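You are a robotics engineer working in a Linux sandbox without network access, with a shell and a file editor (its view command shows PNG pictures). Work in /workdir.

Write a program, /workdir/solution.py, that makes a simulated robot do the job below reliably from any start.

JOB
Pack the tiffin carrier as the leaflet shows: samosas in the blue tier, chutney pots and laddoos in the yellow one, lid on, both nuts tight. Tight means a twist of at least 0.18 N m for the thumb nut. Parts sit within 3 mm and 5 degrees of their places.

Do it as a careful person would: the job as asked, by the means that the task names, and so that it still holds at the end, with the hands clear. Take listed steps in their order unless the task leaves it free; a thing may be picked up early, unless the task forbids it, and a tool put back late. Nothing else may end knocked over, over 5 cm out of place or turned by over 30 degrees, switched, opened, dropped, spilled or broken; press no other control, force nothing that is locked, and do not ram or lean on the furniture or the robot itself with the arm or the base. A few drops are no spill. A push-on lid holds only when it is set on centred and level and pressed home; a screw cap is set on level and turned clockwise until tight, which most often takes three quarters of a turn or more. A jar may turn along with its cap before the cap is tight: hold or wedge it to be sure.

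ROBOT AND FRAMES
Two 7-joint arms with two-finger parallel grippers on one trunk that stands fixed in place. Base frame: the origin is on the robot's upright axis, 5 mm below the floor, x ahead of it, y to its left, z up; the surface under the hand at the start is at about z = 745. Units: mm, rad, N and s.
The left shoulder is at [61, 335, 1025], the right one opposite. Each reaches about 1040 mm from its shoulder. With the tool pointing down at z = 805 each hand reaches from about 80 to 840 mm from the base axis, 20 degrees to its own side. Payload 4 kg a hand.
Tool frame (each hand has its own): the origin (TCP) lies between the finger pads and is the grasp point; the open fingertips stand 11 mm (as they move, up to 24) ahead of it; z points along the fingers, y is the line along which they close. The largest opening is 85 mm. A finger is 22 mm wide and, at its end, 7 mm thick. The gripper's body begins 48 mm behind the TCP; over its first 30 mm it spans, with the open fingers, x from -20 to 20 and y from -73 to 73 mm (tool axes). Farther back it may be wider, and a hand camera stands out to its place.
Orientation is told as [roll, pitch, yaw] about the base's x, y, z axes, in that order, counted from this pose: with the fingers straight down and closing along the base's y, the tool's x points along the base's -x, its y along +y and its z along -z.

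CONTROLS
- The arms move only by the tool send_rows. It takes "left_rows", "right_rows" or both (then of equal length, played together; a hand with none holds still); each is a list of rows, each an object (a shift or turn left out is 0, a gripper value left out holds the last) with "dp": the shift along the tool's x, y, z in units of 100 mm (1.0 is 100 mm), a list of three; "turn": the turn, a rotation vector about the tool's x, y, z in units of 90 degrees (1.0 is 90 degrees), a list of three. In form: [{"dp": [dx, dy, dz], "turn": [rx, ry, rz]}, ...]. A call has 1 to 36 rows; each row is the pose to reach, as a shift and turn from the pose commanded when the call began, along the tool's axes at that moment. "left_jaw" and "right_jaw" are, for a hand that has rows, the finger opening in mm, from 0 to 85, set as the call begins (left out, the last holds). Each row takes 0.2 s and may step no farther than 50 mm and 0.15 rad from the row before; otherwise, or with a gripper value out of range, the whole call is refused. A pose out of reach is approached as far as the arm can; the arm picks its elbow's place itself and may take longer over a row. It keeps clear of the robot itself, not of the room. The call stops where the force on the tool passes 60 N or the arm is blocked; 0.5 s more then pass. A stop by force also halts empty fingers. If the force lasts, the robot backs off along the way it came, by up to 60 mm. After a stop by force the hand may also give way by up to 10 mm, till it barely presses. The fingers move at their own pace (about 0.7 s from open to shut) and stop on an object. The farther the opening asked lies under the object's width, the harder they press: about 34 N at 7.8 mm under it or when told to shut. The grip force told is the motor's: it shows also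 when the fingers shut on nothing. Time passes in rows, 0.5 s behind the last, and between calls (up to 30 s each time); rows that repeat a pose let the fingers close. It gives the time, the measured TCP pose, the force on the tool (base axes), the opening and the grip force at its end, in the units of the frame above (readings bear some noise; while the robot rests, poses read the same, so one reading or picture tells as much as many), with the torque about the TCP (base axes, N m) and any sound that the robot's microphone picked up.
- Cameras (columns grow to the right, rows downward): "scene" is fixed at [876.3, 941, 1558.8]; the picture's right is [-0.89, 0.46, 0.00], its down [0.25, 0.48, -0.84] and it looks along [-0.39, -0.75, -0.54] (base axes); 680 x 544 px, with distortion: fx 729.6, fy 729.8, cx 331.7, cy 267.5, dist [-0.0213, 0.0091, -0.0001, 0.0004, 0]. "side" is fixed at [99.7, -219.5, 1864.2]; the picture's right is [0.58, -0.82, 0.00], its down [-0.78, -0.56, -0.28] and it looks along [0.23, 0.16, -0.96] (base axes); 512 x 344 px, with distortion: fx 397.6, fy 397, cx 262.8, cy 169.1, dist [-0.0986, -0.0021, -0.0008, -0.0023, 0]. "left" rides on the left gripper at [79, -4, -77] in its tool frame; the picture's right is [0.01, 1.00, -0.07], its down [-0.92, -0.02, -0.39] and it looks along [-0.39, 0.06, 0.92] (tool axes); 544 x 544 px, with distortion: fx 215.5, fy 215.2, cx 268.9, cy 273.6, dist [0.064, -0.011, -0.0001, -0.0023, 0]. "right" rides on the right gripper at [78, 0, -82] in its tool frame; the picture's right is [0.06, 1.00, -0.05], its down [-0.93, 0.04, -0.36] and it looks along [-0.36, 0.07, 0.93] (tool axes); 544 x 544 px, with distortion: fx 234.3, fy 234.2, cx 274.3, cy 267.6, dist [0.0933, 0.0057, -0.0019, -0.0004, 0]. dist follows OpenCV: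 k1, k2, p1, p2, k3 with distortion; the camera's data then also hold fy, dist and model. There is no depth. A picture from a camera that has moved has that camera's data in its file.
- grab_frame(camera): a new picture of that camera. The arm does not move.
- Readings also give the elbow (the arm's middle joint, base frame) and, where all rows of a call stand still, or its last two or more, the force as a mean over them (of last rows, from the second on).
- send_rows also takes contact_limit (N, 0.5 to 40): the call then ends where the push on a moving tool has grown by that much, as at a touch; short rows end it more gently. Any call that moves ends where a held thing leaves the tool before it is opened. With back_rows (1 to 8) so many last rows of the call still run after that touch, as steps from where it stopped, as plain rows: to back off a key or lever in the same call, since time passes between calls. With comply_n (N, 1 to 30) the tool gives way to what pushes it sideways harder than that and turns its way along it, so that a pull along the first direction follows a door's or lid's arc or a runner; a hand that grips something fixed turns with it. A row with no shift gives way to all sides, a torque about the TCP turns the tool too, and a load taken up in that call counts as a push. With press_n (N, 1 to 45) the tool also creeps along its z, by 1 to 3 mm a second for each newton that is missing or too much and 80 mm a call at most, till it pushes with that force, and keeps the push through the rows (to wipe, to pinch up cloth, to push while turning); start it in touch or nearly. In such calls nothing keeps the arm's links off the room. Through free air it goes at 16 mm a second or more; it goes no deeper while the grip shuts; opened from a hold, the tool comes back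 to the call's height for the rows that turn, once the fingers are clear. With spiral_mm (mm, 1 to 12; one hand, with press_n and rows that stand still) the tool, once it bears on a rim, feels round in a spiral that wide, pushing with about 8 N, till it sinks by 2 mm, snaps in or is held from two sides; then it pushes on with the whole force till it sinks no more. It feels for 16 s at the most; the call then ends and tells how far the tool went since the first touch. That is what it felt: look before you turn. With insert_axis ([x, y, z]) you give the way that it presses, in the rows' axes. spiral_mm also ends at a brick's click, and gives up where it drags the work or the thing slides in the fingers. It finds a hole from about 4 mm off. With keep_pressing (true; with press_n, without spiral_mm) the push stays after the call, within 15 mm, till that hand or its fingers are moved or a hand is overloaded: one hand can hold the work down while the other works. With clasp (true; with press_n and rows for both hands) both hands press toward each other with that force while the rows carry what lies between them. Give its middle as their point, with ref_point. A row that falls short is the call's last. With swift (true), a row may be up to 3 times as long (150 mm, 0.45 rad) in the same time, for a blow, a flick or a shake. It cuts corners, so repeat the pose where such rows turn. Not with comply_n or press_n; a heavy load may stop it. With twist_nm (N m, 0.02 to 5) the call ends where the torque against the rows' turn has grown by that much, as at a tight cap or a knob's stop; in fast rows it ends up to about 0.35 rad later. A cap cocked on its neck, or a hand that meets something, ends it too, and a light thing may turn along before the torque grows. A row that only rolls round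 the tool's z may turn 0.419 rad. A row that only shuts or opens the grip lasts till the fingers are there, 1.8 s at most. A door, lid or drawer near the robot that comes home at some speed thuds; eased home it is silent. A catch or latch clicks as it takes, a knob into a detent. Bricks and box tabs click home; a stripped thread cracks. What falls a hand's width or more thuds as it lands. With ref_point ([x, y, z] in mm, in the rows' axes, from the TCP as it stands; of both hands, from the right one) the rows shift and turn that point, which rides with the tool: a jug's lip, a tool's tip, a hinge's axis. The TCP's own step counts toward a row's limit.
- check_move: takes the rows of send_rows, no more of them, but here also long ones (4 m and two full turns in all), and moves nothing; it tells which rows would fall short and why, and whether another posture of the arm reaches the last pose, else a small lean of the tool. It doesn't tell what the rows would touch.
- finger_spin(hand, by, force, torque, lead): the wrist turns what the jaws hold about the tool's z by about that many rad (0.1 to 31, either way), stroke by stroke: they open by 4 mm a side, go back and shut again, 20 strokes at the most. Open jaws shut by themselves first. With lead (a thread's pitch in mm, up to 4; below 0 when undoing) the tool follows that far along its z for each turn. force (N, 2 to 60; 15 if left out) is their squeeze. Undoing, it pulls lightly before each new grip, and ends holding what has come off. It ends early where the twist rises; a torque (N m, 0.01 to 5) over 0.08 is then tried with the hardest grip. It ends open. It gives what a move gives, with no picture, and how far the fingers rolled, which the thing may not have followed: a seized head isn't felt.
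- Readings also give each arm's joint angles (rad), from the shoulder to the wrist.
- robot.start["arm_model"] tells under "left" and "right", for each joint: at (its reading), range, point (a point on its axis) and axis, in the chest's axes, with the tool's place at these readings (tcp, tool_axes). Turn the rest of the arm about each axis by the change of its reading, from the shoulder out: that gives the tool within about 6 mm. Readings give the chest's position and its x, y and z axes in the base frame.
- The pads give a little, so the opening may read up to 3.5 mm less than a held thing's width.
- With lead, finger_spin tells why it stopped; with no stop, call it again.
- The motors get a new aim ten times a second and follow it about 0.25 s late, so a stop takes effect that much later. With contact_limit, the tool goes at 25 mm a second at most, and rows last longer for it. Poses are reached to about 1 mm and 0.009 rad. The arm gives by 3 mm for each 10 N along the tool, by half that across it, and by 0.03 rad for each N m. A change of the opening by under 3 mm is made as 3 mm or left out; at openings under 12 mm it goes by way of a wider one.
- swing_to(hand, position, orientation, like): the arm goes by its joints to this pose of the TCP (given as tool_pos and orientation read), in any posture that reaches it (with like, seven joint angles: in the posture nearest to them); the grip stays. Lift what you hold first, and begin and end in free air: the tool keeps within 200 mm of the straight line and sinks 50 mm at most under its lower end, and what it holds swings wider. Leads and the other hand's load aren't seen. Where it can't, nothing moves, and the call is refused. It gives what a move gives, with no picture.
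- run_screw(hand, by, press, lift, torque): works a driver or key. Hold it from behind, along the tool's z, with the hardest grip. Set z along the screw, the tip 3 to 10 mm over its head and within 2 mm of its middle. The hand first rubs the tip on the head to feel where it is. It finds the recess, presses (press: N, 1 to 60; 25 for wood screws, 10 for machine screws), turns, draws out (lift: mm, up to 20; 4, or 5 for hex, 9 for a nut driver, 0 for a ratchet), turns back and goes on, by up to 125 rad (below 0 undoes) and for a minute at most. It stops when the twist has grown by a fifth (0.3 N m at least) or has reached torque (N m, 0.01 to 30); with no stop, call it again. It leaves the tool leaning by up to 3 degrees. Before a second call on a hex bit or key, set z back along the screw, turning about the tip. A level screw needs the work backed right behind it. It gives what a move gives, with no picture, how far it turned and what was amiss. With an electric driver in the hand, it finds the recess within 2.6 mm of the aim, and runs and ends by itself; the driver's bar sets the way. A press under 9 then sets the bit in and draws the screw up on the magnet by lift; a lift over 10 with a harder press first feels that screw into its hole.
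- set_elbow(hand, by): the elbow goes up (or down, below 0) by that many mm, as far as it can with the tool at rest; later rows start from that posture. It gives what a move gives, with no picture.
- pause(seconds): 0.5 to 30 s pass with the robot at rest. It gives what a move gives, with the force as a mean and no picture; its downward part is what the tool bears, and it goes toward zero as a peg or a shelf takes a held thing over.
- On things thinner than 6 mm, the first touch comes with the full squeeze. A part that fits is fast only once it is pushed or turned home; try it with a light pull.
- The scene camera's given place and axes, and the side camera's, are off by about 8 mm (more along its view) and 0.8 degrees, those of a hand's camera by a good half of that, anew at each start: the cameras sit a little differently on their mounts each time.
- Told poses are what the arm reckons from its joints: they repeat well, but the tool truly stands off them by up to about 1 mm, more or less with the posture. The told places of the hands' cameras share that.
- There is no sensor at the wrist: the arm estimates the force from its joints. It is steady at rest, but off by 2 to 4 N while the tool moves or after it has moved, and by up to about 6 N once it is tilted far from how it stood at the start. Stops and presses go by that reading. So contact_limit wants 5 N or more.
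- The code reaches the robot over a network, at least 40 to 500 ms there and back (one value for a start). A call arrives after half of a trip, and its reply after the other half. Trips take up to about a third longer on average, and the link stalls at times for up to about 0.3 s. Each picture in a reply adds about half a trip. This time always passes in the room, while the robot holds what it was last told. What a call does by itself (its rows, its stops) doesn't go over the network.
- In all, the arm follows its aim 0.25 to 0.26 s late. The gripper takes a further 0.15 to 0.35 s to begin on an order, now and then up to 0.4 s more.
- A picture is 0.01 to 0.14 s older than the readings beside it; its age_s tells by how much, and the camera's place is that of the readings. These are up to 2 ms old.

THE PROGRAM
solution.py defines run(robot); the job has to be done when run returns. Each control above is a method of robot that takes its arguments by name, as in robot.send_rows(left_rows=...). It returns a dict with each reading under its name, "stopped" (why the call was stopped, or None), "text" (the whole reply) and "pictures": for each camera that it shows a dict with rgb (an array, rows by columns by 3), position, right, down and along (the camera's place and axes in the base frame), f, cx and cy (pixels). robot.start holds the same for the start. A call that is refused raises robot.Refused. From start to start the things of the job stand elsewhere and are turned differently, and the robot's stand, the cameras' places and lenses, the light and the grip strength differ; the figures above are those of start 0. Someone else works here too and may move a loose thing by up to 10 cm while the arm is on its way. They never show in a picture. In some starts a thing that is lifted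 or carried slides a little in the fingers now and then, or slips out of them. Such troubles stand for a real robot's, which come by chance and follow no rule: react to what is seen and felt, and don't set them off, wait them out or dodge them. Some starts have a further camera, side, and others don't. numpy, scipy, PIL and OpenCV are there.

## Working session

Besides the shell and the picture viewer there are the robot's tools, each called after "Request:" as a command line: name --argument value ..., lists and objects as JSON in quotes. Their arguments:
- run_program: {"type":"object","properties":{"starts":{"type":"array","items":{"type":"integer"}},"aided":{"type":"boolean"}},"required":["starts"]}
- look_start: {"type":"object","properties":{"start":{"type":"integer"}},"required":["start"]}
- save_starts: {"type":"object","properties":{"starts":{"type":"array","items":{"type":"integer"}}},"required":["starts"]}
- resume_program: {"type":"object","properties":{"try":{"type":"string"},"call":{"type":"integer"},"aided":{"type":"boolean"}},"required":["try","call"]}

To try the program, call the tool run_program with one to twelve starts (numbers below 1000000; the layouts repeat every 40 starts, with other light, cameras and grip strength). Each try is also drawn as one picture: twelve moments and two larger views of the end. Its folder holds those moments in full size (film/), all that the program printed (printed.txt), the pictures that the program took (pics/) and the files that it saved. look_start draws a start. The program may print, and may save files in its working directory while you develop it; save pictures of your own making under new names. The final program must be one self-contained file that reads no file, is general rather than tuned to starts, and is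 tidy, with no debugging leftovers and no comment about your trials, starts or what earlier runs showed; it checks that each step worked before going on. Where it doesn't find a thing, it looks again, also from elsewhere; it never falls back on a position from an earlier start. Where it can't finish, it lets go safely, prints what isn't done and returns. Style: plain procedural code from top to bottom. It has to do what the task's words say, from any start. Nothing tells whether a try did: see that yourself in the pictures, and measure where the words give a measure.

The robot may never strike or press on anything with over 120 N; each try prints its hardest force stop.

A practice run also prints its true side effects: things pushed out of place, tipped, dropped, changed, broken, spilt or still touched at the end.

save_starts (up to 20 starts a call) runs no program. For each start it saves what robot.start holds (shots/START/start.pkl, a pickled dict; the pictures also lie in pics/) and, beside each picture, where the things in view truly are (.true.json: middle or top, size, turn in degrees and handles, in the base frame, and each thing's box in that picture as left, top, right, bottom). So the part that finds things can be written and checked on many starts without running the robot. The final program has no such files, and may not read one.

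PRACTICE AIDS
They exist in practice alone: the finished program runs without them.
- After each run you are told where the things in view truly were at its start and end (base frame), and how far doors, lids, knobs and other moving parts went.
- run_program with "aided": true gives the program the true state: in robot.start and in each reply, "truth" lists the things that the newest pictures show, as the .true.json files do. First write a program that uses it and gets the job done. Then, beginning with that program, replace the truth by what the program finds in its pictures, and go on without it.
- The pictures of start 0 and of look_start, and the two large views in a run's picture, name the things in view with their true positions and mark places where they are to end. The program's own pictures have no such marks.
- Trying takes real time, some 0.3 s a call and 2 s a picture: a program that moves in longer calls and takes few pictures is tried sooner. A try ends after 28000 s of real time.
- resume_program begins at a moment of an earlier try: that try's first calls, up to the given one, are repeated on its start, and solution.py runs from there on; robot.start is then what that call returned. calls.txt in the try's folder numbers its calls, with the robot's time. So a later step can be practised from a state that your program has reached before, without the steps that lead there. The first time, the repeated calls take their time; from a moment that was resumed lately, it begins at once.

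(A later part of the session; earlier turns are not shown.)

```bash
cd /workdir && cat src/d_motion.py src/e_plan.py
```

```text
# ---------------------------------------------------------------- moving the arms

PARK = {hand: np.array([270.0, 350.0 * SIDE[hand], 1060.0]) for hand in HANDS}


def measured(hand):
    angles = state.reading[hand + "_orientation"]
    return np.array(state.reading[hand + "_tool_pos"], float), Rotation.from_euler("xyz", angles).as_matrix() @ FINGERS_DOWN


def opening(hand):
    return state.reading[hand + "_grip_width"]


def squeeze(hand):
    return state.reading[hand + "_finger_force"]


def cruise_height():
    """The TCP height at which the hand, and anything in it, passes over the rods and the lid's handle."""
    return state.board + 36 + 132 * state.scale


def winding(hand, p, R, near=2.95):
    """How far the last joint is wound from its one end, 0 to 2 pi, with the tool in this pose."""
    turn = SIDE[hand] * (yaw_and_lean(R)[0] - bearing(p - HAND_LENGTH * R[:, 2] - SHOULDER[hand]))
    return near + wrap(turn - near)


def wound(hand, p, amount):
    """The axes of the upright tool at p with this winding."""
    return tool_axes(bearing(p - SHOULDER[hand]) + SIDE[hand] * amount)


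def reachable(hand, p, R):
    """Whether the arm takes this pose within its joints' ranges and clear of the other, parked hand."""
    wrist = p - HAND_LENGTH * R[:, 2]
    arm = wrist - SHOULDER[hand]
    length = norm(arm)
    if not 248 < length < 720 or apart(wrist, SHOULDER[hand]) < 170:
        return False
    slope = np.arcsin(arm[2] / length) - np.arccos((length ** 2 + FOREARM ** 2 - UPPER_ARM ** 2) / (2 * length * FOREARM))
    forearm = heading(bearing(arm)) * np.cos(slope) + UP * np.sin(slope)
    room = min(apart(p, PARK[OTHER[hand]]), apart(wrist, PARK[OTHER[hand]]))
    bend = np.arccos(np.clip(forearm @ R[:, 2], -1, 1))
    least_bend = 0.0 if R[2, 2] < -0.995 else 0.45
    return least_bend <= bend < 1.88 and room > 200 and 0.2 < winding(hand, p, R) < 5.65


def send(hand, poses, jaw=None, **options):
    """Sends the tool through these poses. Gives the reason if it was stopped."""
    if jaw is not None:
        options[hand + "_jaw"] = float(np.clip(jaw, 0, 85))
    for first in range(0, len(poses), 36):
        batch = poses[first:first + 36]
        p0, R0 = state.aim[hand]
        options[hand + "_rows"] = [{"dp": ((p - p0) @ R0 / 100).tolist(),
                                    "turn": (rotation_vector(R0.T @ R) / (np.pi / 2)).tolist()} for p, R in batch]
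        state.reading = state.robot.send_rows(**options)
        state.aim[hand] = batch[-1]
        if state.reading["stopped"] or "press_n" in options:
            state.aim[hand] = measured(hand)
            return state.reading["stopped"]
    return None


def line(start, end, step):
    """The poses along a straight move."""
    (p0, R0), (p1, R1) = start, end
    turn = rotation_vector(R1 @ R0.T)
    count = int(max(1, np.ceil(norm(p1 - p0) / step), np.ceil(norm(turn) / 0.14)))
    return [(p0 + (p1 - p0) * k / count, rotation(turn * k / count) @ R0) for k in range(1, count + 1)]


def move(hand, p, R=None, step=30, jaw=None, **options):
    """Moves straight, by step mm a row. Gives the reason if it was stopped."""
    R = state.aim[hand][1] if R is None else R
    return send(hand, line(state.aim[hand], (p, R), step) + [(p, R)], jaw, **options)


def move_by(hand, shift, step=30, **options):
    return move(hand, state.aim[hand][0] + shift, step=step, **options)


def set_jaw(hand, jaw):
    aim = state.aim[hand]
    if send(hand, [aim] * 5, jaw):
        send(hand, [aim] * 3)


def travel(hand, p, R, jaw=None):
    """Goes up, across above everything, and down to a pose. Tells whether it got there."""
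    if OTHER[hand] not in state.resting:
        park(OTHER[hand])
    state.resting.discard(hand)
    return cross(hand, p, R, jaw)


def cross(hand, p, R, jaw=None):
    p0, R0 = state.aim[hand]
    (yaw0, lean0), (yaw1, lean1) = yaw_and_lean(R0), yaw_and_lean(R)
    now = winding(hand, p0, R0, np.pi - state.reading[hand + "_joint angles"][6])
    rough = SIDE[hand] * (winding(hand, p, R) - now)
    turn = rough + wrap(yaw1 - yaw0 - rough)
    a, b = (np.r_[q[:2], max(q[2], cruise_height())] for q in (p0, p))
    count = int(max(1, np.ceil(norm(b - a) / (35 if state.held else 48)), np.ceil((abs(turn) + norm(lean1 - lean0)) / 0.145)))
    poses = line((p0, R0), (a, R0), 30) + [(a, R0)] if a[2] > p0[2] + 1 else []
    poses += [(a + (b - a) * s, tool_axes(yaw0 + turn * s, lean0 + (lean1 - lean0) * s)) for s in np.arange(1, count + 1) / count]
    if b[2] > p[2] + 1:
        poses += [(b, R)] + line((b, R), (p, R), 25)
    stopped = send(hand, poses + [(p, R)], jaw)
    if arrived(hand, p, R):
        return True
    state.aim[hand] = measured(hand)
    if not stopped:
        unwind(hand)
    return False


def arrived(hand, p, R):
    p1, R1 = measured(hand)
    return norm(p1 - p) < 6 and norm(rotation_vector(R1 @ R.T)) < 0.05


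def unwind(hand):
    """Brings an arm that fell short back to its plain posture, with the elbow up."""
    move_by(hand, max(0, cruise_height() + 60 - state.aim[hand][0][2]) * UP)
    p = PARK[hand] + [100, 0, 0]
    try:
        state.reading = state.robot.swing_to(hand=hand, position=p.tolist(), orientation=[0, 0, SIDE[hand] * 1.0],
                                             like=[0, 0.2, 0, 1.8, 0, 1.15, np.pi - 1.0])
    except state.robot.Refused:
        pass
    state.aim[hand] = measured(hand)


def park(hand):
    cross(hand, PARK[hand], wound(hand, PARK[hand], 0.5))
    state.resting.add(hand)


def settle(hand, p, R, lever=0.0):
    """Puts the tool exactly over p. The joints stick a little, so it always comes in from the same side."""
    bias, twist = np.zeros(3), 0.0
    detour = spin(bearing(p - SHOULDER[hand])) @ [0, 4, 5]
    for _ in range(5):
        goal = (p + bias, spin(twist) @ R)
        aside = (goal[0] + detour, spin(0.03) @ goal[1])
        send(hand, line(state.aim[hand], aside, 25) + [aside] + line(aside, goal, 3.5) + [goal])
        p1, R1 = measured(hand)
        error, turn = p - p1, rotation_vector(R @ R1.T)[2]
        if norm(error[:2]) + abs(turn) * lever < 0.45:
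            break
        bias, twist = bias + error, twist + turn


# ---------------------------------------------------------------- looking

def picture(hand):
    data = state.robot.grab_frame(camera=hand)["pictures"][hand]
    return make_picture(hand, data, measured(hand), opening(hand))


def view_place(target, R, ahead, aside):
    """The TCP's place at cruise height from which the camera sees the target at these slopes off the tool's axis."""
    ray = R @ [-ahead, aside, 1]
    offset = R @ CAMERA_MOUNT
    return target - offset + ray * (cruise_height() + offset[2] - target[2]) / ray[2]


def pictures_of(hand, target, slopes, R=None):
    """Pictures of a point from above, one for each pair of slopes, from as near as the arm gets."""
    R = state.aim[hand][1] if R is None else R
    pics = []
    for ahead, aside in slopes:
        p = view_place(target, R, ahead, aside)
        outward = (p - HAND_LENGTH * R[:, 2] - SHOULDER[hand]) * [1, 1, 0]
        p += outward * (np.clip(norm(outward), 220, 675) / norm(outward) - 1)
        amount = winding(hand, p, R, winding(hand, target, R))
        if travel(hand, p, spin(SIDE[hand] * (np.clip(amount, 0.2, 5.65) - amount)) @ R):
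            pics.append(picture(hand))
    return pics


def survey(hand, shift=(0, 0, 0)):
    """Pictures of one hand's half of the work from high above."""
    pics = []
    for x, y in ((480, 320), (650, 300), (600, 80), (470, 40)):
        p = np.array([x, y * SIDE[hand], 1070.0]) + shift
        if travel(hand, p, wound(hand, p, 0.3), jaw=50):
            pics.append(picture(hand))
    return pics


def calibration_views(hand, target):
    """Pictures with the wrist turned and leaning in many ways, which tell how the camera sits on the hand."""
    pics = []
    outward = bearing(target - SHOULDER[hand])
    for amount, way, lean in ((0.8, 1.9, 0.5), (1.6, 0, 0), (2.8, -1.9, 0.5), (4.0, 1.9, 0.45), (5.0, 0, 0)):
        R = rotation(lean * heading(outward + SIDE[hand] * way + np.pi / 2)) @ wound(hand, target, amount)
        if travel(hand, view_place(target, R, 0.1, 0) - 25 * R[:, 2], R):
            pics.append(picture(hand))
    return pics


def first_look():
    """Calibrates the hand cameras on the coloured things, then finds all things and the board's height."""
    pics = []
    for hand in HANDS:
        overview = survey(hand)
        for pic in overview:
            detect(TIERS, [pic])
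            detect(("pot", "samosa"), [pic])
        depth = np.mean([t.p[0] for t in state.things] or [WORK_MIDDLE[0]])
        target = np.array([np.clip(depth + 30, 440, 560), 100 * SIDE[hand] - 40, state.board])
        pics += overview + calibration_views(hand, target)
    if state.things:
        fit(state.things, pics, (14, 10, 7, 4, 3, 2), calibrate=True)
        state.board = np.median([t.p[2] for t in state.things])
    state.things = []
    detect_all(pics)
    if state.things:
        fit(state.things, pics, (3, 2, 1.5, 1.5), calibrate=True)
        state.board = np.median([t.p[2] for t in state.things])
    state.footings = [t.p[:2] for t in state.things if abs(t.p[2] - state.board) < 3 and tilt(t) < 0.05]


def detect_all(pics, height=0.0):
    for kinds in (TIERS, ("lid",), ("frame",), SMALL):
        detect(kinds, pics, height)


def search(kind):
    """Looks over the whole work for missing things, from other places each time."""
    pics = []
    for shift in ((0, 0, 0), (-70, 40, -60), (10, -50, 0)):
        if missing(kind):
            for hand in HANDS:
                pics += survey(hand, shift)
            if state.stack:
                locate_carrier(pics)
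            for thing in [t for t in state.things if not t.packed and agreement(t, nearest_pictures(t, pics), 2) < 0.5]:
                forget(thing)
            for height in (0, 25, 50, 75, 95):
                detect_all(pics, height)
    return not missing(kind)


def forget(thing):
    state.things = [t for t in state.things if t is not thing]


def locate_carrier(pics):
    """Finds the carrier by its topmost part, and takes along all that is packed. Tells whether it was seen."""
    top = state.stack[-1]
    p, R = top.p, top.R
    if not locate(top, pics):
        return False
    turn = spin(wrap(bearing(top.R[:, 0]) - bearing(R[:, 0]), np.pi))
    top.R = turn @ R
    for thing in state.things:
        if thing.packed and thing is not top:
            thing.p, thing.R = top.p + turn @ (thing.p - p), turn @ thing.R
    frame = state.stack[0]
    if top is not frame:
        frame.p, frame.R = at(top, -SEAT[top.kind] * UP), top.R
        fit_rods(frame, pics, 0.5)
    return True


def check_neighbours(thing, pics):
    """Finds anew the things round this one that are no longer where they were."""
    for other in state.things:
        if other is thing or (other.packed and other is not state.stack[-1]) or apart(other.p, thing.p) > 230:
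            continue
        clear = [pic for pic in pics if in_view(pic, at(other, SHAPES[other.kind].parts[0][0])).mean() > 0.7]
        if clear and agreement(other, clear, 2.5) < 0.45:
            locate_carrier(pics) if other.packed else locate(other, pics)


# ---------------------------------------------------------------- choosing grips and places

# For each grip: the width between the fingers, the play added to take hold and the play added to let go.
GRIP = {"samosa": (44.2, 13, 3), "laddoo": (35.1, 14, 4), "pot": (40.7, 13, 4), "nut": (24.7, 13, 10),
        "cross": (25.5, 10, 9), "wall": (3.8, 16, 12), "lid": (12.8, 22, 14), "frame": (5.8, 26, 18)}


def grips(thing):
    """The ways to take a thing: the tool's pose, the jaw's openings and how much each way is disliked."""
    kind, axes = thing.kind, thing.R
    pitches = [(0, a, 0) for a in (0, -0.2, 0.2, -0.4, 0.4)]
    if kind in TIERS:
        diagonals = np.radians([135, 45] if kind == "blue" else [135])
        holds = [("cross", (0, 0, TIER_FLOOR), a, -2.4, pitches[:1], 0) for a in diagonals]
        holds += [("wall", 73.5 * heading(a) + 31 * UP, a, 9, pitches, 60) for a in np.radians([50, 90, 130, -50, -90, -130])]
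    elif kind == "lid":
        holds = [(kind, (0, 0, 32.3), 0, 12, [(a, b, 0) for a in (0, -0.15, 0.15, -0.3, 0.3) for _, b, _ in pitches], 0)]
    elif kind == "frame":
        holds = [(kind, (side * ROD_SPAN, 0, 68), 0, 17, pitches, 0) for side in (-1, 1)]
    elif kind == "samosa":
        holds = [(kind, 5.6 * heading(a) + 10.4 * UP, a, 3.9, pitches, 0) for a in np.radians([0, 120, 240])]
    else:
        height, depth = {"pot": (28, 10), "laddoo": (13.6, 5), "nut": (7, 3.8)}[kind]
        lean = lean_of(thing.R[:, 2])
        axes = rotation(lean)
        ways = [bearing(lean)] if norm(lean) > 0.1 else np.arange(12) * np.pi / 12
        if norm(lean) > 0.1:
            pitches = [(0, side * norm(lean) + a, 0) for side in (-1, 1) for a in np.linspace(-0.9, 0.9, 13)]
        if norm(lean) > 0.7:
            height, depth = SHAPES[kind].height / 2, 5
        holds = [(kind, height * UP, a, depth, pitches, 0) for a in ways]
    options = []
    for name, point, closing, depth, leans, dislike in holds:
        width, to_take, to_release = GRIP[name]
        width *= 1 if name == "cross" else state.scale
        for flip in (-1, 1):
            for lean in leans:
                R = axes @ tool_axes(closing + flip * np.pi / 2, lean)
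                slant = norm(lean_of(-R[:, 2]))
                if slant < 1.0:
                    p = at(thing, point) + R[:, 2] * (depth - (kind == "nut") * 8 * slant - fingertip(width))
                    options.append(SimpleNamespace(name=name, p=p, R=R, width=width, take=width + to_take,
                                                   release=width + to_release, cost=dislike + 60 * slant))
    return options


def clearance(p, R, shut, jaw, points):
    """How near the gripper and its camera get to any of these points, coming along the tool's axis and closing."""
    x, y, z = ((points - p) @ R).T
    y, tip, inner, half = np.abs(y), fingertip(shut), shut / 2, jaw / 2
    pieces = [(-11, 11, inner, half + 7, tip), (-11, 11, inner, half + 10, tip - 19),
              (-14, 14, inner, half + 16, tip - 32), (-20, 20, inner, half + 32, tip - 42),
              (-20, 20, 0, 74, -48), (-46, 46, 0, 50, -76), (20, 108, 0, 30, -62)]
    gaps = [np.max([x0 - x, x - x1, y0 - y, y - y1, z - end], 0) for x0, x1, y0, y1, end in pieces]
    return np.min(gaps, initial=50)


def drop_height(p, R, grip, points):
    """From how high food has to be let go for the fingers to stay clear of the dividers and the other food."""
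    return next((h for h in np.arange(0.5, 14, 0.5) if clearance(p + h * UP, R, grip.width, grip.release, points) > 1.2),
                np.inf)


def height_of_hand(p, R, jaw):
    """The height of the lowest corner of the fingers, or of the gripper and its camera less a margin."""
    corners = [box((-11, 11), (-jaw / 2 - 7, jaw / 2 + 7), (fingertip(jaw),)), box((-60, 120), (-45, 45), (-55,))]
    return (p + np.vstack(corners) @ R.T)[:, 2].min()


def obstacles(thing, centre):
    """Points on the other things round a place."""
    near = [t for t in state.things if t is not thing and apart(t.p, centre) < 240]
    return np.vstack([np.zeros((0, 3))] + [at(t, SHAPES[t.kind].surface) for t in near])


def crowding(p, R, grip, points, floor):
    """A cost for a tight spot, and for the camera's standing towards the leaflet; infinite where the hand touches."""
    gap = clearance(p, R, grip.width, grip.take, points)
    if gap < 0.5 or height_of_hand(p, R, grip.width) < floor + 0.5:
        return np.inf
    rear = max(q[0] - 0.55 * (q[2] - state.board) for q in (p + R @ [108, 0, -62], p - 150 * R[:, 2] + [50, 0, 0]))
    return 200 / gap * (gap < 20) + 2 * max(0, rear - state.back)


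def make_place(anchor, local, yaw=None, closing=None):
    """A place for a thing, in an anchor's axes: its turn there, or for round things the way the jaws should close."""
    return SimpleNamespace(anchor=anchor, local=np.array(local, float), yaw=yaw, closing=closing)


def spot_on_board(p, yaw=None):
    return make_place(make_thing("board", (p[0], p[1], state.board), np.eye(3)), (0, 0, 0), yaw)


def turns_into(thing, grip, place):
    """The rotations that take a gripped thing into a place."""
    lean = lean_of(thing.R[:, 2])
    upright = rotation(-lean * min(1, 1.25 / (norm(lean) + 1e-9)))
    base = bearing(place.anchor.R[:, 0])
    if place.yaw is not None:
        angles = base + place.yaw - bearing(upright @ thing.R[:, 0]) + np.arange(0, 6.2, SHAPES[thing.kind].period)
    elif place.closing is not None:
        angles = base + place.closing - bearing(upright @ grip.R[:, 1]) + np.array([0, np.pi])
    else:
        angles = np.arange(8) * np.pi / 4
    return [spin(a) @ upright for a in angles]


def lowest(thing):
    shape = SHAPES[thing.kind]
    return min(thing.p[2], at(thing, np.vstack([shape.parts[0][0], shape.surface]))[:, 2].min())


def within_reach(hand, p, R):
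    return reachable(hand, p, R) and reachable(hand, np.r_[(p - 50 * R[:, 2])[:2], cruise_height()], R)


def plan(thing, places):
    """The best hand, grip and turn for taking a thing to one of these places, or None."""
    points, floor = obstacles(thing, thing.p), lowest(thing)
    picks = []
    for grip in grips(thing):
        hands = [hand for hand in HANDS if within_reach(hand, grip.p, grip.R)]
        cost = grip.cost + crowding(grip.p, grip.R, grip, points, floor) if hands else np.inf
        picks += [(cost + apart(grip.p, SHOULDER[hand]) / 40 + 6 * (hand in state.resting)
                   + state.random.uniform(0, 1 + 25 * state.setbacks), hand, grip) for hand in hands]
    surroundings = [obstacles(thing, at(place.anchor, place.local)) for place in places]
    best = SimpleNamespace(cost=np.inf, pick_cost=np.inf)
    for pick_cost, hand, grip in sorted(picks, key=lambda pick: pick[0]):
        if pick_cost >= best.cost - 2 or pick_cost > best.pick_cost + 15:
            break
        for number, (place, points) in enumerate(zip(places, surroundings)):
            packing = place.anchor.kind != "board"
            for turn in turns_into(thing, grip, place):
                R = turn @ grip.R
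                p = at(place.anchor, place.local + SHAPES[thing.kind].waist * UP) + turn @ (grip.p - middle(thing))
                if (packing and thing.kind in SMALL and R[2, 2] > -0.999) or not within_reach(hand, p, R):
                    continue
                if packing:
                    cost = 4 * (R[:, 0] @ (p - place.anchor.p) > 10) + 4 * drop_height(p, R, grip, points)
                else:
                    cost = number + crowding(p, R, grip, points, state.board - 1)
                cost += pick_cost + 0.5 * abs(winding(hand, p, R) - winding(hand, grip.p, grip.R))
                if cost < best.cost:
                    best = SimpleNamespace(cost=cost, pick_cost=pick_cost, hand=hand, grip=grip, place=place, R=R)
    return best if best.cost < np.inf else None


def plan_nudge(thing, place):
    """The best hand and high, light grip for sliding food that lies a little off into its place, or None."""
    goal = at(place.anchor, place.local)
    if thing.kind == "samosa":
        turn = spin(wrap(bearing(place.anchor.R[:, 0]) + place.yaw - bearing(thing.R[:, 0]), SHAPES["samosa"].period))
        width, offset, ways = 38.6, 5.1, bearing(thing.R[:, 0]) + np.radians([0, 120, 240])
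    else:
        turn = np.eye(3)
        width, offset, ways = 35.0, 0.0, bearing(goal - place.anchor.p) + np.radians([90, 80, 100])
    points = obstacles(thing, goal)
    width *= state.scale
    options = []
    for way in ways:
        reach = state.scale * (offset * heading(way) + 15 * UP) + fingertip(width) * UP
        p = np.r_[thing.p[:2], goal[2]] + reach
        for hand, R in ((hand, tool_axes(way + flip * np.pi / 2)) for hand in HANDS for flip in (-1, 1)):
            gap = clearance(p, R, width, width + 6, points)
            if gap > -1.5 and within_reach(hand, p, R):
                cost = -10 * min(gap, 1.5) + 6 * (hand in state.resting) + state.random.uniform(0, 1 + 5 * state.setbacks)
                options.append(SimpleNamespace(cost=cost, hand=hand, width=width, p=p, R=R,
                                               goal=goal + turn @ reach, goal_R=turn @ R))
    return min(options, key=lambda option: option.cost, default=None)


def board_grid(margin):
    """Points that lie this far inside the area spanned by the things that stood level on the board."""
    hull = cv2.convexHull(np.array(state.footings, np.float32))
    x, y, width, depth = cv2.boundingRect(hull)
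    return np.array([(a, b, state.board) for a in range(x, x + width, 8) for b in range(y, y + depth, 8)
                     if cv2.pointPolygonTest(hull, (float(a), float(b)), True) > margin]).reshape(-1, 3)


def distance_to(thing, points):
    """How far points are from a thing's footprint, ears included."""
    distance = apart(points, thing.p) - state.scale * (28 if thing.kind == "samosa" else SHAPES[thing.kind].radius)
    if thing.kind in LARGE:
        for side in (-1, 1):
            distance = np.minimum(distance, apart(points, at(thing, (side * ROD_SPAN, 0, 0))) - 12)
    return distance


def stretch(points):
    """The distance from the farther shoulder."""
    return np.maximum(*(apart(points, SHOULDER[hand]) for hand in HANDS))


def free_spots(thing, reserved=()):
    """The best free spots on the board to set a thing down, where both hands reach it if that can be."""
    grid = board_grid(14)
    radius = state.scale * (98 if thing.kind in LARGE else 28)
    others = [t for t in state.things if t is not thing] + list(reserved)
    room = np.min([distance_to(t, grid) - 12 * (t.kind == "frame") for t in others], 0) - radius
    nearest = np.minimum(*(apart(grid, SHOULDER[hand]) for hand in HANDS))
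    cost = -np.minimum(room, 30) + 0.3 * np.maximum(stretch(grid) - 660, 0) + apart(grid, thing.p) / 50
    spots = []
    for i in np.argsort(cost):
        if room[i] > 3 and 270 < nearest[i] < 680 and len(spots) < 8 and all(apart(grid[i], p) > 35 for p in spots):
            spots.append(grid[i])
    return [spot_on_board(p) for p in spots]
```

```bash
cd /workdir && cat src/c_vision.py src/z_debug.py ed.py
```

```text
# ---------------------------------------------------------------- pictures

def make_picture(hand, data, tool, opening):
    """A white-balanced picture with its camera and a mask of what the gripper leaves free."""
    image = data["rgb"].astype(np.float32)
    if hand not in state.white:
        pixels = image[:300:4, ::4].reshape(-1, 3) + 1
        state.white[hand] = np.median(pixels / pixels.mean(1, keepdims=True), 0)
    pic = SimpleNamespace(hand=hand, data=data, image=cv2.GaussianBlur(image / state.white[hand], (0, 0), 0.7),
                          free=np.ones(image.shape[:2], np.uint8), tcp=tool[0],
                          arm=spin(bearing(tool[0] - SHOULDER[hand])))
    mount_camera(pic)
    p, R = tool
    tip, half = fingertip(opening), opening / 2
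    for side in (-1, 1):
        finger = np.vstack([box((-12, 12), (half - 0.5, half + 9), (tip + 2,)),
                            box((-14, 14), (half - 0.5, half + 17), (tip - 40,))])
        link = np.vstack([box((-16, 16), (half + 8, half + 32), (tip - 34,)), box((-20, 20), (5, 85), (-55,))])
        for piece in (finger, link):
            blank_out(pic, p + (piece * [1, side, 1]) @ R.T)
    pic.free[int(project(pic, p + R @ [0, 0, -28])[1]):] = 0
    pic.free[:4] = pic.free[:, :4] = pic.free[:, -4:] = 0
    return pic


def mount_camera(pic):
    """Sets the camera's place: the told one, corrected for the errors of its mount and of the arm."""
    mount_shift, mount_turn, arm_shift, arm_turn = state.correction[pic.hand]
    told = np.array([pic.data["right"], pic.data["down"], pic.data["along"]], float)
    sag = rotation(pic.arm @ arm_turn)
    pic.position = pic.tcp + arm_shift + sag @ (pic.data["position"] + mount_shift @ told - pic.tcp)
    pic.axes = rotation(mount_turn).T @ told @ sag.T


def project(pic, points):
    q = (points - pic.position) @ pic.axes.T
    depth = np.maximum(q[..., 2], 0.4 * norm(q[..., :2]) + 1e-6)
    x, y = q[..., 0] / depth, q[..., 1] / depth
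    k1, k2, p1, p2, k3 = pic.data["dist"]
    r = x * x + y * y
    gain = 1 + np.polyval([k3, k2, k1, 0], np.minimum(r, 3.0))
    u = x * gain + 2 * p1 * x * y + p2 * (r + 2 * x * x)
    v = y * gain + p1 * (r + 2 * y * y) + 2 * p2 * x * y
    return np.stack([pic.data["f"] * u + pic.data["cx"], pic.data["fy"] * v + pic.data["cy"]], -1)


def blank_out(pic, points):
    cv2.fillConvexPoly(pic.free, cv2.convexHull(project(pic, points).round().astype(np.int32)), 0)


def sample(image, pixels, interpolation):
    pixels = pixels.astype(np.float32)
    return cv2.remap(image, pixels[..., 0], pixels[..., 1], interpolation)


def in_view(pic, points):
    rays = points - pic.position
    free = sample(pic.free, np.array(project(pic, points), ndmin=3), cv2.INTER_NEAREST).reshape(points.shape[:-1])
    return (free > 0) & (rays @ pic.axes[2] > 0.55 * norm(rays))


def hidden_by(cover, pic, points):
    """Which points a tier's wall or the lid hides from the camera."""
    height = SHAPES[cover.kind].height
    q = (points - cover.p) @ cover.R / state.scale
    ray = (pic.position - points) @ cover.R
    ray = ray[:, :2] / np.maximum(ray[:, 2:], 1)
    low, high = np.maximum(-q[:, 2], 0), height - q[:, 2]
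    nearest = np.clip(-(q[:, :2] * ray).sum(1) / ((ray * ray).sum(1) + 1e-9), low, high)
    behind = norm(q[:, :2] + ray * nearest[:, None]) < TIER_RADIUS - 1
    if cover.kind in TIERS:
        inside = (norm(q[:, :2]) < TIER_INSIDE + 1) & (q[:, 2] > 0)
        behind = np.where(inside, norm(q[:, :2] + ray * high[:, None]) > TIER_INSIDE - 1, behind)
    return behind & (high > 0.5)


# ---------------------------------------------------------------- fitting shapes to edges

def outline(thing, pic):
    """The visible points of a thing's outlines, their outward normals in the picture and their parts."""
    points, normals, parts = [], [], []
    for number, (local, _) in enumerate(SHAPES[thing.kind].parts):
        corners = at(thing, local)
        pixels = project(pic, corners)
        i = cv2.convexHull(pixels.astype(np.float32), returnPoints=False)[:, 0]
        j = np.roll(i, -1)
        sides = pixels[j] - pixels[i]
        lengths = norm(sides) + 1e-9
        ends = np.cumsum(lengths)
        count = int(np.clip(ends[-1] / 3, 6 if number else 20, 60 if number else 120))
        along = (np.arange(count) + 0.5) * ends[-1] / count
        k = np.searchsorted(ends, along)
        share = ((ends[k] - along) / lengths[k])[:, None]
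        points.append(corners[i[k]] * share + corners[j[k]] * (1 - share))
        normals.append(sides[k, ::-1] * [1, -1] / lengths[k, None])
        parts.append(np.full(count, number))
    points, normals, parts = np.vstack(points), np.vstack(normals), np.concatenate(parts)
    seen = in_view(pic, points)
    for cover in [thing] + [t for t in state.things if t.kind != thing.kind and t is not state.held]:
        if cover.kind in TIERS + ("lid",) and apart(cover.p, thing.p) < 250:
            seen &= ~hidden_by(cover, pic, points)
    return points[seen], normals[seen], parts[seen]


def find_edges(thing, pic, reach):
    """Looks across the outlines for edges. Gives points, normals, parts, offsets in px and which were found."""
    points, normals, parts = outline(thing, pic)
    if not len(points):
        return points, normals, parts, np.zeros(0), np.zeros(0, bool)
    steps = np.arange(-np.ceil(2 * reach) - 2, np.ceil(2 * reach) + 3) / 2
    profile = sample(pic.image, project(pic, points)[:, None] + steps[:, None] * normals[:, None], cv2.INTER_CUBIC)
    change = profile[:, :-2] - profile[:, 2:]
    strength = norm(change)
    on_its_own_colour = thing.kind in ("samosa", "laddoo", "nut") and any(
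        t.kind == "yellow" and apart(t.p, thing.p) < TIER_RADIUS for t in state.things)
    for number, (_, colour) in enumerate(SHAPES[thing.kind].parts):
        if colour is not None and not on_its_own_colour:
            strength[parts == number] = change[parts == number] @ colour
    rows = np.arange(len(points))
    peaks = (strength[:, 1:-1] >= strength[:, :-2]) & (strength[:, 1:-1] >= strength[:, 2:])
    k = np.argmax(strength[:, 1:-1] * peaks * (1 - 0.4 * (steps[2:-2] / steps[-3]) ** 2), 1)
    before, peak, after = strength[rows, k], strength[rows, k + 1], strength[rows, k + 2]
    found = peaks[rows, k] & (peak > 4.5)
    offsets = steps[k + 2] + found * 0.25 * (before - after) / np.minimum(before - 2 * peak + after, -1e-6)
    return points, normals, parts, offsets, found


def pixels_per_mm(pic, point):
    return pic.data["f"] / max((point - pic.position) @ pic.axes[2], 40)


def shows(pic, thing):
    return in_view(pic, at(thing, SHAPES[thing.kind].parts[0][0])).mean() > 0.25


def edge_equations(thing, pic, reach):
    """The edges' offsets, and how they change with the thing's pose, the scale and the camera's corrections."""
    reach = max(1.5, reach * pixels_per_mm(pic, thing.p))
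    points, normals, _, offsets, found = find_edges(thing, pic, reach)
    points, normals = points[found], normals[found]
    slope = ((project(pic, points + 0.1 * np.eye(3)[:, None]) - project(pic, points)) * normals).sum(2).T / 0.1
    jacobian = np.c_[slope, np.cross(points - middle(thing), slope), (slope * (points - thing.p)).sum(1),
                     -slope @ pic.axes.T, -np.cross(points - pic.position, slope) @ pic.axes.T,
                     -slope, -np.cross(points - pic.tcp, slope) @ pic.arm]
    return jacobian, offsets[found], max(0.4, reach / 4)


def fit(things, pics, reaches, shift=(20, 20, 5), tipping=1e-4, turning=0.5, calibrate=False):
    """Moves the things onto their edges, searched for within each of the reaches (mm) in turn.

    shift, tipping and turning say how far the given poses may be off. With calibrate, the parts'
    scale and the cameras' corrections are adjusted too.
    """
    n = 6 * len(things)
    shared = np.r_[0.03, np.tile([4, 4, 8, 0.01, 0.01, 0.01, 0.8, 0.8, 0.8, 0.003, 0.003, 1e-5], 2)]
    spread = np.r_[np.tile([*shift, tipping, tipping, turning], len(things)), shared * (1 if calibrate else 1e-6)]
    total = np.zeros(len(spread))
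    pairs = [(np.r_[6 * i:6 * i + 6, n, n + 1 + 12 * HANDS.index(pic.hand) + np.arange(12)], t, pic)
             for i, t in enumerate(things) for pic in pics if shows(pic, t)]
    for reach in reaches:
        blocks = [(columns, *edge_equations(t, pic, reach)) for columns, t, pic in pairs]
        step = np.zeros(len(spread))
        for softening in (3, 2, 1.4, 1, 1):
            lhs, rhs = np.diag(spread ** -2.0), -total / spread ** 2
            for columns, jacobian, offsets, width in blocks:
                weighted = jacobian.T / (1 + ((offsets - jacobian @ step[columns]) / (width * softening)) ** 2)
                weighted /= (2 * width) ** 2
                lhs[np.ix_(columns, columns)] += weighted @ jacobian
                rhs[columns] += weighted @ offsets
            step = spread * np.linalg.solve(lhs * np.outer(spread, spread), rhs * spread)
        total += step
        for thing, change in zip(things, step[:n].reshape(-1, 6)):
            centre = middle(thing) + change[:3]
            thing.R = rotation(change[3:]) @ thing.R
            thing.p = thing.p + centre - middle(thing)
        if calibrate:
            state.scale *= 1 + step[n]
            for hand, change in zip(HANDS, step[n + 1:].reshape(2, 4, 3)):
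                state.correction[hand] += change
            for pic in pics:
                mount_camera(pic)


def agreement(thing, pics, slack=0.7, details=True):
    """The share of a thing's visible outlines that lie on edges; its body and its details count alike."""
    hits, counts = np.zeros(2), np.zeros(2)
    for pic in pics:
        if shows(pic, thing):
            width = max(0.8, slack * pixels_per_mm(pic, thing.p))
            _, _, parts, offsets, found = find_edges(thing, pic, 2 * width)
            detail = parts > 0
            hits += np.bincount(detail, found * np.exp(-0.5 * (offsets / width) ** 2), 2)
            counts += np.bincount(detail, minlength=2)
    return (hits / np.maximum(counts, (20, 6)))[:len(SHAPES[thing.kind].parts) if details else 1].mean()


# ---------------------------------------------------------------- finding things

MAP_STEP = 2.0
WORK_MIDDLE, WORK_EXTENT = (550.0, 0.0), (420.0, 680.0)
GOOD_FIT = {"blue": 0.5, "yellow": 0.5, "frame": 0.45, "lid": 0.55, "samosa": 0.6, "pot": 0.55, "laddoo": 0.6,
            "nut": 0.55}


def disc(radius, size):
    y, x = np.mgrid[-size:size + 1, -size:size + 1]
    return np.clip(radius - np.hypot(x, y) + 0.5, 0, 1).astype(np.float32)


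def likeness(kind, pics, grid):
    """For each point of a level grid, how much it looks like the middle of such a thing."""
    colour = SHAPES[kind].parts[0][1]
    radius = SHAPES[kind].radius * state.scale / MAP_STEP
    size = int(1.3 * radius) + 6
    total, views = 0, 0
    for pic in pics:
        steepness = (pic.position[2] - grid[..., 2]) / norm(pic.position - grid)
        seen = cv2.erode(in_view(pic, grid).astype(np.float32), np.ones((3, 3))) * steepness ** 8
        plan = sample(pic.image, project(pic, grid), cv2.INTER_LINEAR)
        if colour is None:
            down, across = np.gradient(plan.mean(2))
            edge = across + 1j * down
            total = total + seen * edge ** 2 / (np.abs(edge) ** 2 + 9)
        else:
            total = total + seen * np.clip(plan @ colour / (plan.max(2) + 15), 0, 0.5) * 2
        views = views + seen
    mean = total / np.maximum(views, 0.02)
    if colour is None:
        y, x = np.mgrid[-size:size + 1, -size:size + 1]
        ring = disc(radius + 1.5, size) - disc(radius - 1.5, size)
        ring = ring / ring.sum() * np.exp(2j * np.arctan2(y, x))
        return 2 * (cv2.filter2D(mean.real, -1, ring.real) + cv2.filter2D(mean.imag, -1, ring.imag))
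    inner = disc(radius, size)
    ring = disc(1.3 * radius + 5, size) - disc(1.3 * radius, size)
    return cv2.filter2D(mean, -1, inner / inner.sum() - (kind not in LARGE) * ring / ring.sum())


def candidates(kind, pics, centre, extent, most):
    """The likeliest places of such things, within extent of a centre and at its height."""
    xs, ys = (np.arange(-e, e, MAP_STEP) + c for c, e in zip(centre, extent))
    lift = SHAPES[kind].waist * state.scale
    grid = np.stack(np.broadcast_arrays(xs[None], ys[:, None], centre[2] + lift), -1)
    value = likeness(kind, pics, grid).astype(np.float32)
    peaks = (value >= cv2.dilate(value, np.ones((17, 17)))) & (value > 0.18)
    return (grid[peaks] - lift * UP)[np.argsort(-value[peaks])[:most]]


def nearest_pictures(thing, pics):
    return sorted((pic for pic in pics if shows(pic, thing)), key=lambda pic: norm(pic.position - thing.p))[:6]


def refined(guess, pics):
    """A fitted and scored copy of a guess. It stands level unless leaning fits clearly better."""
    pics = nearest_pictures(guess, pics)
    level = make_thing(guess.kind, guess.p, rotation(-lean_of(guess.R[:, 2])) @ guess.R)
    level.p += middle(guess) - middle(level)
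    fit([level], pics, (8, 5, 3, 2, 1.5))
    if level.kind == "frame":
        fit_rods(level, pics, 20)
    level.score = agreement(level, pics)
    if level.score > 0.88 or level.score < 0.15 or level.kind in ("frame", "laddoo"):
        return level
    leaning = make_thing(guess.kind, *((guess.p, guess.R) if tilt(guess) > 0.05 else (level.p, level.R)))
    fit([leaning], pics, (8, 5, 3, 2, 1.5), shift=(20, 20, 20), tipping=0.3)
    leaning.score = agreement(leaning, pics)
    return leaning if leaning.score > level.score + 0.08 and tilt(leaning) > 0.04 else level


def fit_rods(frame, pics, play):
    """Fits the frame after a fine search over its turn, since one side of a rod looks like the other."""
    guesses = [make_thing("frame", frame.p, spin(a) @ frame.R) for a in np.linspace(-1, 1, 17) * min(play, 6) / ROD_SPAN]
    frame.R = max(guesses, key=lambda t: agreement(t, pics)).R
    fit([frame], pics, (1.5, 1, 1), shift=(play, play, play), turning=play / ROD_SPAN)


def fitted_at(kind, p, pics):
    """Fits a thing that stands near p, turned in any way."""
    period = SHAPES[kind].period
    turns = np.arange(0, period, 0.06 if kind in LARGE else 0.26) if period else [0.0]
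    guesses = [make_thing(kind, p, spin(a)) for a in turns]
    near = nearest_pictures(guesses[0], pics)[:3]
    return refined(max(guesses, key=lambda t: agreement(t, near, 2.5)), pics)


def overlaps(a, b):
    """Whether two things would fill the same room. A small thing may lie in or on a large one."""
    if (a.kind in LARGE) != (b.kind in LARGE):
        small, large = (b, a) if a.kind in LARGE else (a, b)
        return large.kind in TIERS and abs(apart(small.p, large.p) - TIER_RADIUS) < 10 and small.p[2] < large.p[2] + 30
    near = apart(middle(a), middle(b)) < 0.7 * (SHAPES[a.kind].radius + SHAPES[b.kind].radius)
    return near and abs(a.p[2] - b.p[2]) < 25


def sightings(kind, pics, centre, extent, most, others):
    """Well-fitting things of a kind, within extent of a centre and at its height, where no others are."""
    found = []
    for p in candidates(kind, pics, centre, extent, most):
        if not any(overlaps(make_thing(kind, p, np.eye(3)), t) for t in others):
            thing = fitted_at(kind, p, pics)
            whole = any(in_view(pic, at(thing, SHAPES[kind].parts[0][0])).mean() > 0.7 for pic in pics)
            if whole and thing.score > GOOD_FIT[kind] and -16 < thing.p[2] - state.board < 130:
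                found.append(thing)
    return [thing for thing in found if not any(overlaps(thing, t) for t in others)]


def detect(kinds, pics, height=0.0):
    """Adds to the known things the missing ones of these kinds that the pictures show."""
    centre = np.array([*WORK_MIDDLE, state.board + height])
    found = [thing for kind in kinds if missing(kind)
             for thing in sightings(kind, pics, centre, WORK_EXTENT, 5 if kind in LARGE else 22, state.things)]
    for thing in sorted(found, key=lambda t: -t.score):
        if missing(thing.kind) and not any(overlaps(thing, t) for t in state.things):
            state.things.append(thing)


def locate(thing, pics):
    """Updates a known thing from new pictures, searching round its last place. Tells whether it was seen."""
    found = [refined(thing, pics)]
    if found[0].score < GOOD_FIT[thing.kind] + 0.05:
        carried_along = thing.packed and thing.kind in LARGE
        others = [t for t in state.things if t is not thing and t is not state.held and not (t.packed and carried_along)]
        found += sightings(thing.kind, pics, thing.p, (220, 220), 6, others)
    best = max(found, key=lambda t: t.score)
    if best.score < GOOD_FIT[thing.kind]:
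        return False
    thing.p, thing.R, thing.score = best.p, best.R, best.score
    return True


def missing(kind):
    return COUNT[kind] - sum(t.kind == kind for t in state.things)


import pickle, time, traceback
_LOG=[]; _PICS=[]; _T={'truth':[]}; _N={}
np.set_printoptions(precision=1,suppress=True,linewidth=200)
_NAMES={'tiffin frame':'frame','blue tier':'blue','yellow tier':'yellow','samosa':'samosa','chutney pot':'pot','laddoo':'laddoo','tiffin lid':'lid','thumb nut':'nut'}
def _log(*a): _LOG.append('%d %.0f p%d %s'%(_N.get('calls',0),state.reading['clock'],len(_PICS),'  '*_N.get('depth',0))+' '.join(str(x) for x in a))
def _err(t):
    H={'frame':105.6,'lid':39}.get(t.kind,SHAPES[t.kind].height); best=None
    for q in _T['truth']:
        if _NAMES.get(q['name'])!=t.kind: continue
        cc=np.array(q['centre'],float); y=np.radians(q['yaw']); c=at(t,[0,0,H/2])
        if t.kind=='samosa': y+=np.pi/2; cc-=5.65*state.scale*heading(y)
        per=SHAPES[t.kind].period
        e=np.r_[c-cc,np.degrees(wrap(bearing(t.R[:,0])-y,per)) if per else 0,q['tilt']]
        if best is None or norm(e[:3])<norm(best[:3]): best=e
    return '' if best is None else ' E%s'%best
def _d(t):
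    if isinstance(t,SimpleNamespace):
        if hasattr(t,'kind'): return '%s%s y%.1f t%.1f s%.2f%s'%(t.kind,t.p,np.degrees(bearing(t.R[:,0])),np.degrees(tilt(t)),t.score,'P' if t.packed else '')+_err(t)
        if hasattr(t,'grip'): return 'way(%s c%.0f %s lean%.2f to %s%s)'%(t.hand,t.cost,t.grip.name,norm(lean_of(-t.grip.R[:,2])),t.place.anchor.kind,at(t.place.anchor,t.place.local))
        return ''
    if isinstance(t,list): return '[%d]'%len(t)
    if isinstance(t,np.ndarray): return str(t) if t.shape==(3,) else ''
    return str(t)[:70]
def _wrap(name,enter=False,extra=None):
    if name not in globals(): return
    f=globals()[name]
    def g(*a,**k):
        if enter: _log('>'+name,*map(_d,a))
        if name in ('pack','tighten_nuts'):
            pickle.dump({k:v for k,v in vars(state).items() if k!='robot'},open('state_%d.pkl'%_N.get('calls',0),'wb'))
        _N['depth']=_N.get('depth',0)+1
        try: r=f(*a,**k)
        finally: _N['depth']-=1
        key=name+('' if r is None or (len(r) if isinstance(r,list) else r) else '!'); _N[key]=_N.get(key,0)+1
        _log(name,*([] if enter else map(_d,a)),'=',_d(r),extra(*a,**k) if extra else ''); return r
    globals()[name]=g
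for _n in ('pack','nudge','pick_up','set_down','put_into_carrier','feel_in','search','tighten','tighten_nuts'): _wrap(_n,True)
for _n in ('locate','plan','forget','unwind','look_round','measure_lie'): _wrap(_n)
_wrap('locate_carrier',extra=lambda p:_d(state.stack[0]))
_wrap('inspect',extra=lambda h,k:' '.join('%s%s'%(min(((t.p-at(q.anchor,q.local))@spin(bearing(q.anchor.R@q.local)) for q in places_for(k)),key=norm),'P' if t.packed else '-') for t in state.things if t.kind==k and apart(t.p,the('frame').p)<100)+_rel())
_wrap('fit_in_hand',extra=lambda h,p:'%s in%s'%(_d(state.held),state.in_hand[0]))
_wrap('close_gently',extra=lambda h,w,s:'%.2f %.1f'%(w-_T['jaw'],squeeze(h)))
_wrap('settle',extra=lambda h,p,R,l=0:'e%s %s'%(measured(h)[0]-p,rotation_vector(measured(h)[1]@R.T)*1e3))
_wrap('first_look',extra=lambda:'scale %.3f board %.1f\n'%(state.scale,state.board)+'\n'.join(map(_d,state.things)))
_let_go=let_go
def let_go(hand,grip):
    t=state.held; p,R=measured(hand); _T['rel']=(t,p+R@state.in_hand[0],R*[1,-np.sign(state.in_hand[0][1]),1]); _let_go(hand,grip)
def _rel():
    if 'rel' not in _T: return ''
    t,p,R=_T.pop('rel'); g=min((at(q.anchor,q.local) for q in places_for(t.kind)),key=lambda g:norm(g-p))
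    return ' REL aim%s fall%s'%((p-g)@R,(t.p-p)@R)
_cross=cross
def cross(hand,p,R,jaw=None):
    global _goal
    _goal=(p,R); return _cross(hand,p,R,jaw)
_arrived=arrived
def arrived(hand,p,R):
    r=_arrived(hand,p,R)
    if not r: _log('SHORT',hand,p,measured(hand)[0],rotation_vector(measured(hand)[1]@R.T)*1e3,state.reading[hand+'_joint angles'],reachable(hand,p,R),'%.2f'%winding(hand,p,R))
    return r
class _Robot:
    def __init__(s,r): s.r=r; s.start=r.start; s.Refused=r.Refused
    def __getattr__(s,n):
        def f(**k):
            r=getattr(s.r,n)(**k); _N['calls']=_N.get('calls',0)+1
            if n=='grab_frame':
                h=k['camera']; _T['truth']=r.get('truth',[]); c={a:b for a,b in r['pictures'][h].items() if a!='rgb'}
                c.update(tool=measured(h),jaw=opening(h),hand=h,truth=_T['truth'],call=_N['calls'],things=pickle.dumps((state.things,state.held,state.stack))); _PICS.append(c)
            elif n!='check_move':
                h=k.get('hand') or ('left' if 'left_rows' in k else 'right'); o={a:(round(b,1) if isinstance(b,float) and b>1 else b) for a,b in k.items() if not a.endswith('rows')}
                _T['jaw']=k.get(h+'_jaw',_T.get('jaw')); tail=r['text'].split(']]')[-1].strip()
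                if tail or r['stopped'] or (o and (len(k.get(h+'_rows',[]))<=4 or list(o)!=[h+'_jaw'])):
                    _log('.',h[0],o,r[h+'_tool_pos'],'F',r[h+'_wrist_force'],'T',r[h+'_torque'][2],'w',r[h+'_grip_width'],r[h+'_finger_force'],(tail or r['stopped'] or '')[:150].replace('\n',' '))
            return r
        return f
_run=run
def run(robot):
    t0=time.process_time()
    try: _run(_Robot(robot))
    except Exception: _LOG.append(traceback.format_exc()); print(traceback.format_exc()[-500:])
    open('log.txt','w').write('\n'.join(_LOG)+'\n')
    pickle.dump((_PICS,{k:v for k,v in vars(state).items() if k!='robot'}),open('dbg.pkl','wb'))
    print('cpu %.0f'%(time.process_time()-t0),{k:v for k,v in _N.items() if '!' in k or k in('settle','search','unwind','set_down','look_round')})
def sub(f,a,b,n=1):
    f='/workdir/src/'+f+'.py'
    s=open(f).read(); assert a in s,a; open(f,'w').write(s.replace(a,b) if n==0 else s.replace(a,b,n))
def func(f,name,text):
    import re
    f='/workdir/src/'+f+'.py'; s=open(f).read()
    m=re.search(r'^def '+name+r'\(.*?(?=^\n\n\S|\Z)',s,re.S|re.M); assert m,name
    text=text.strip('\n')
    open(f,'w').write(s[:m.start()]+text+'\n'+s[m.end():] if text else s[:m.start()-2]+s[m.end():])
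```

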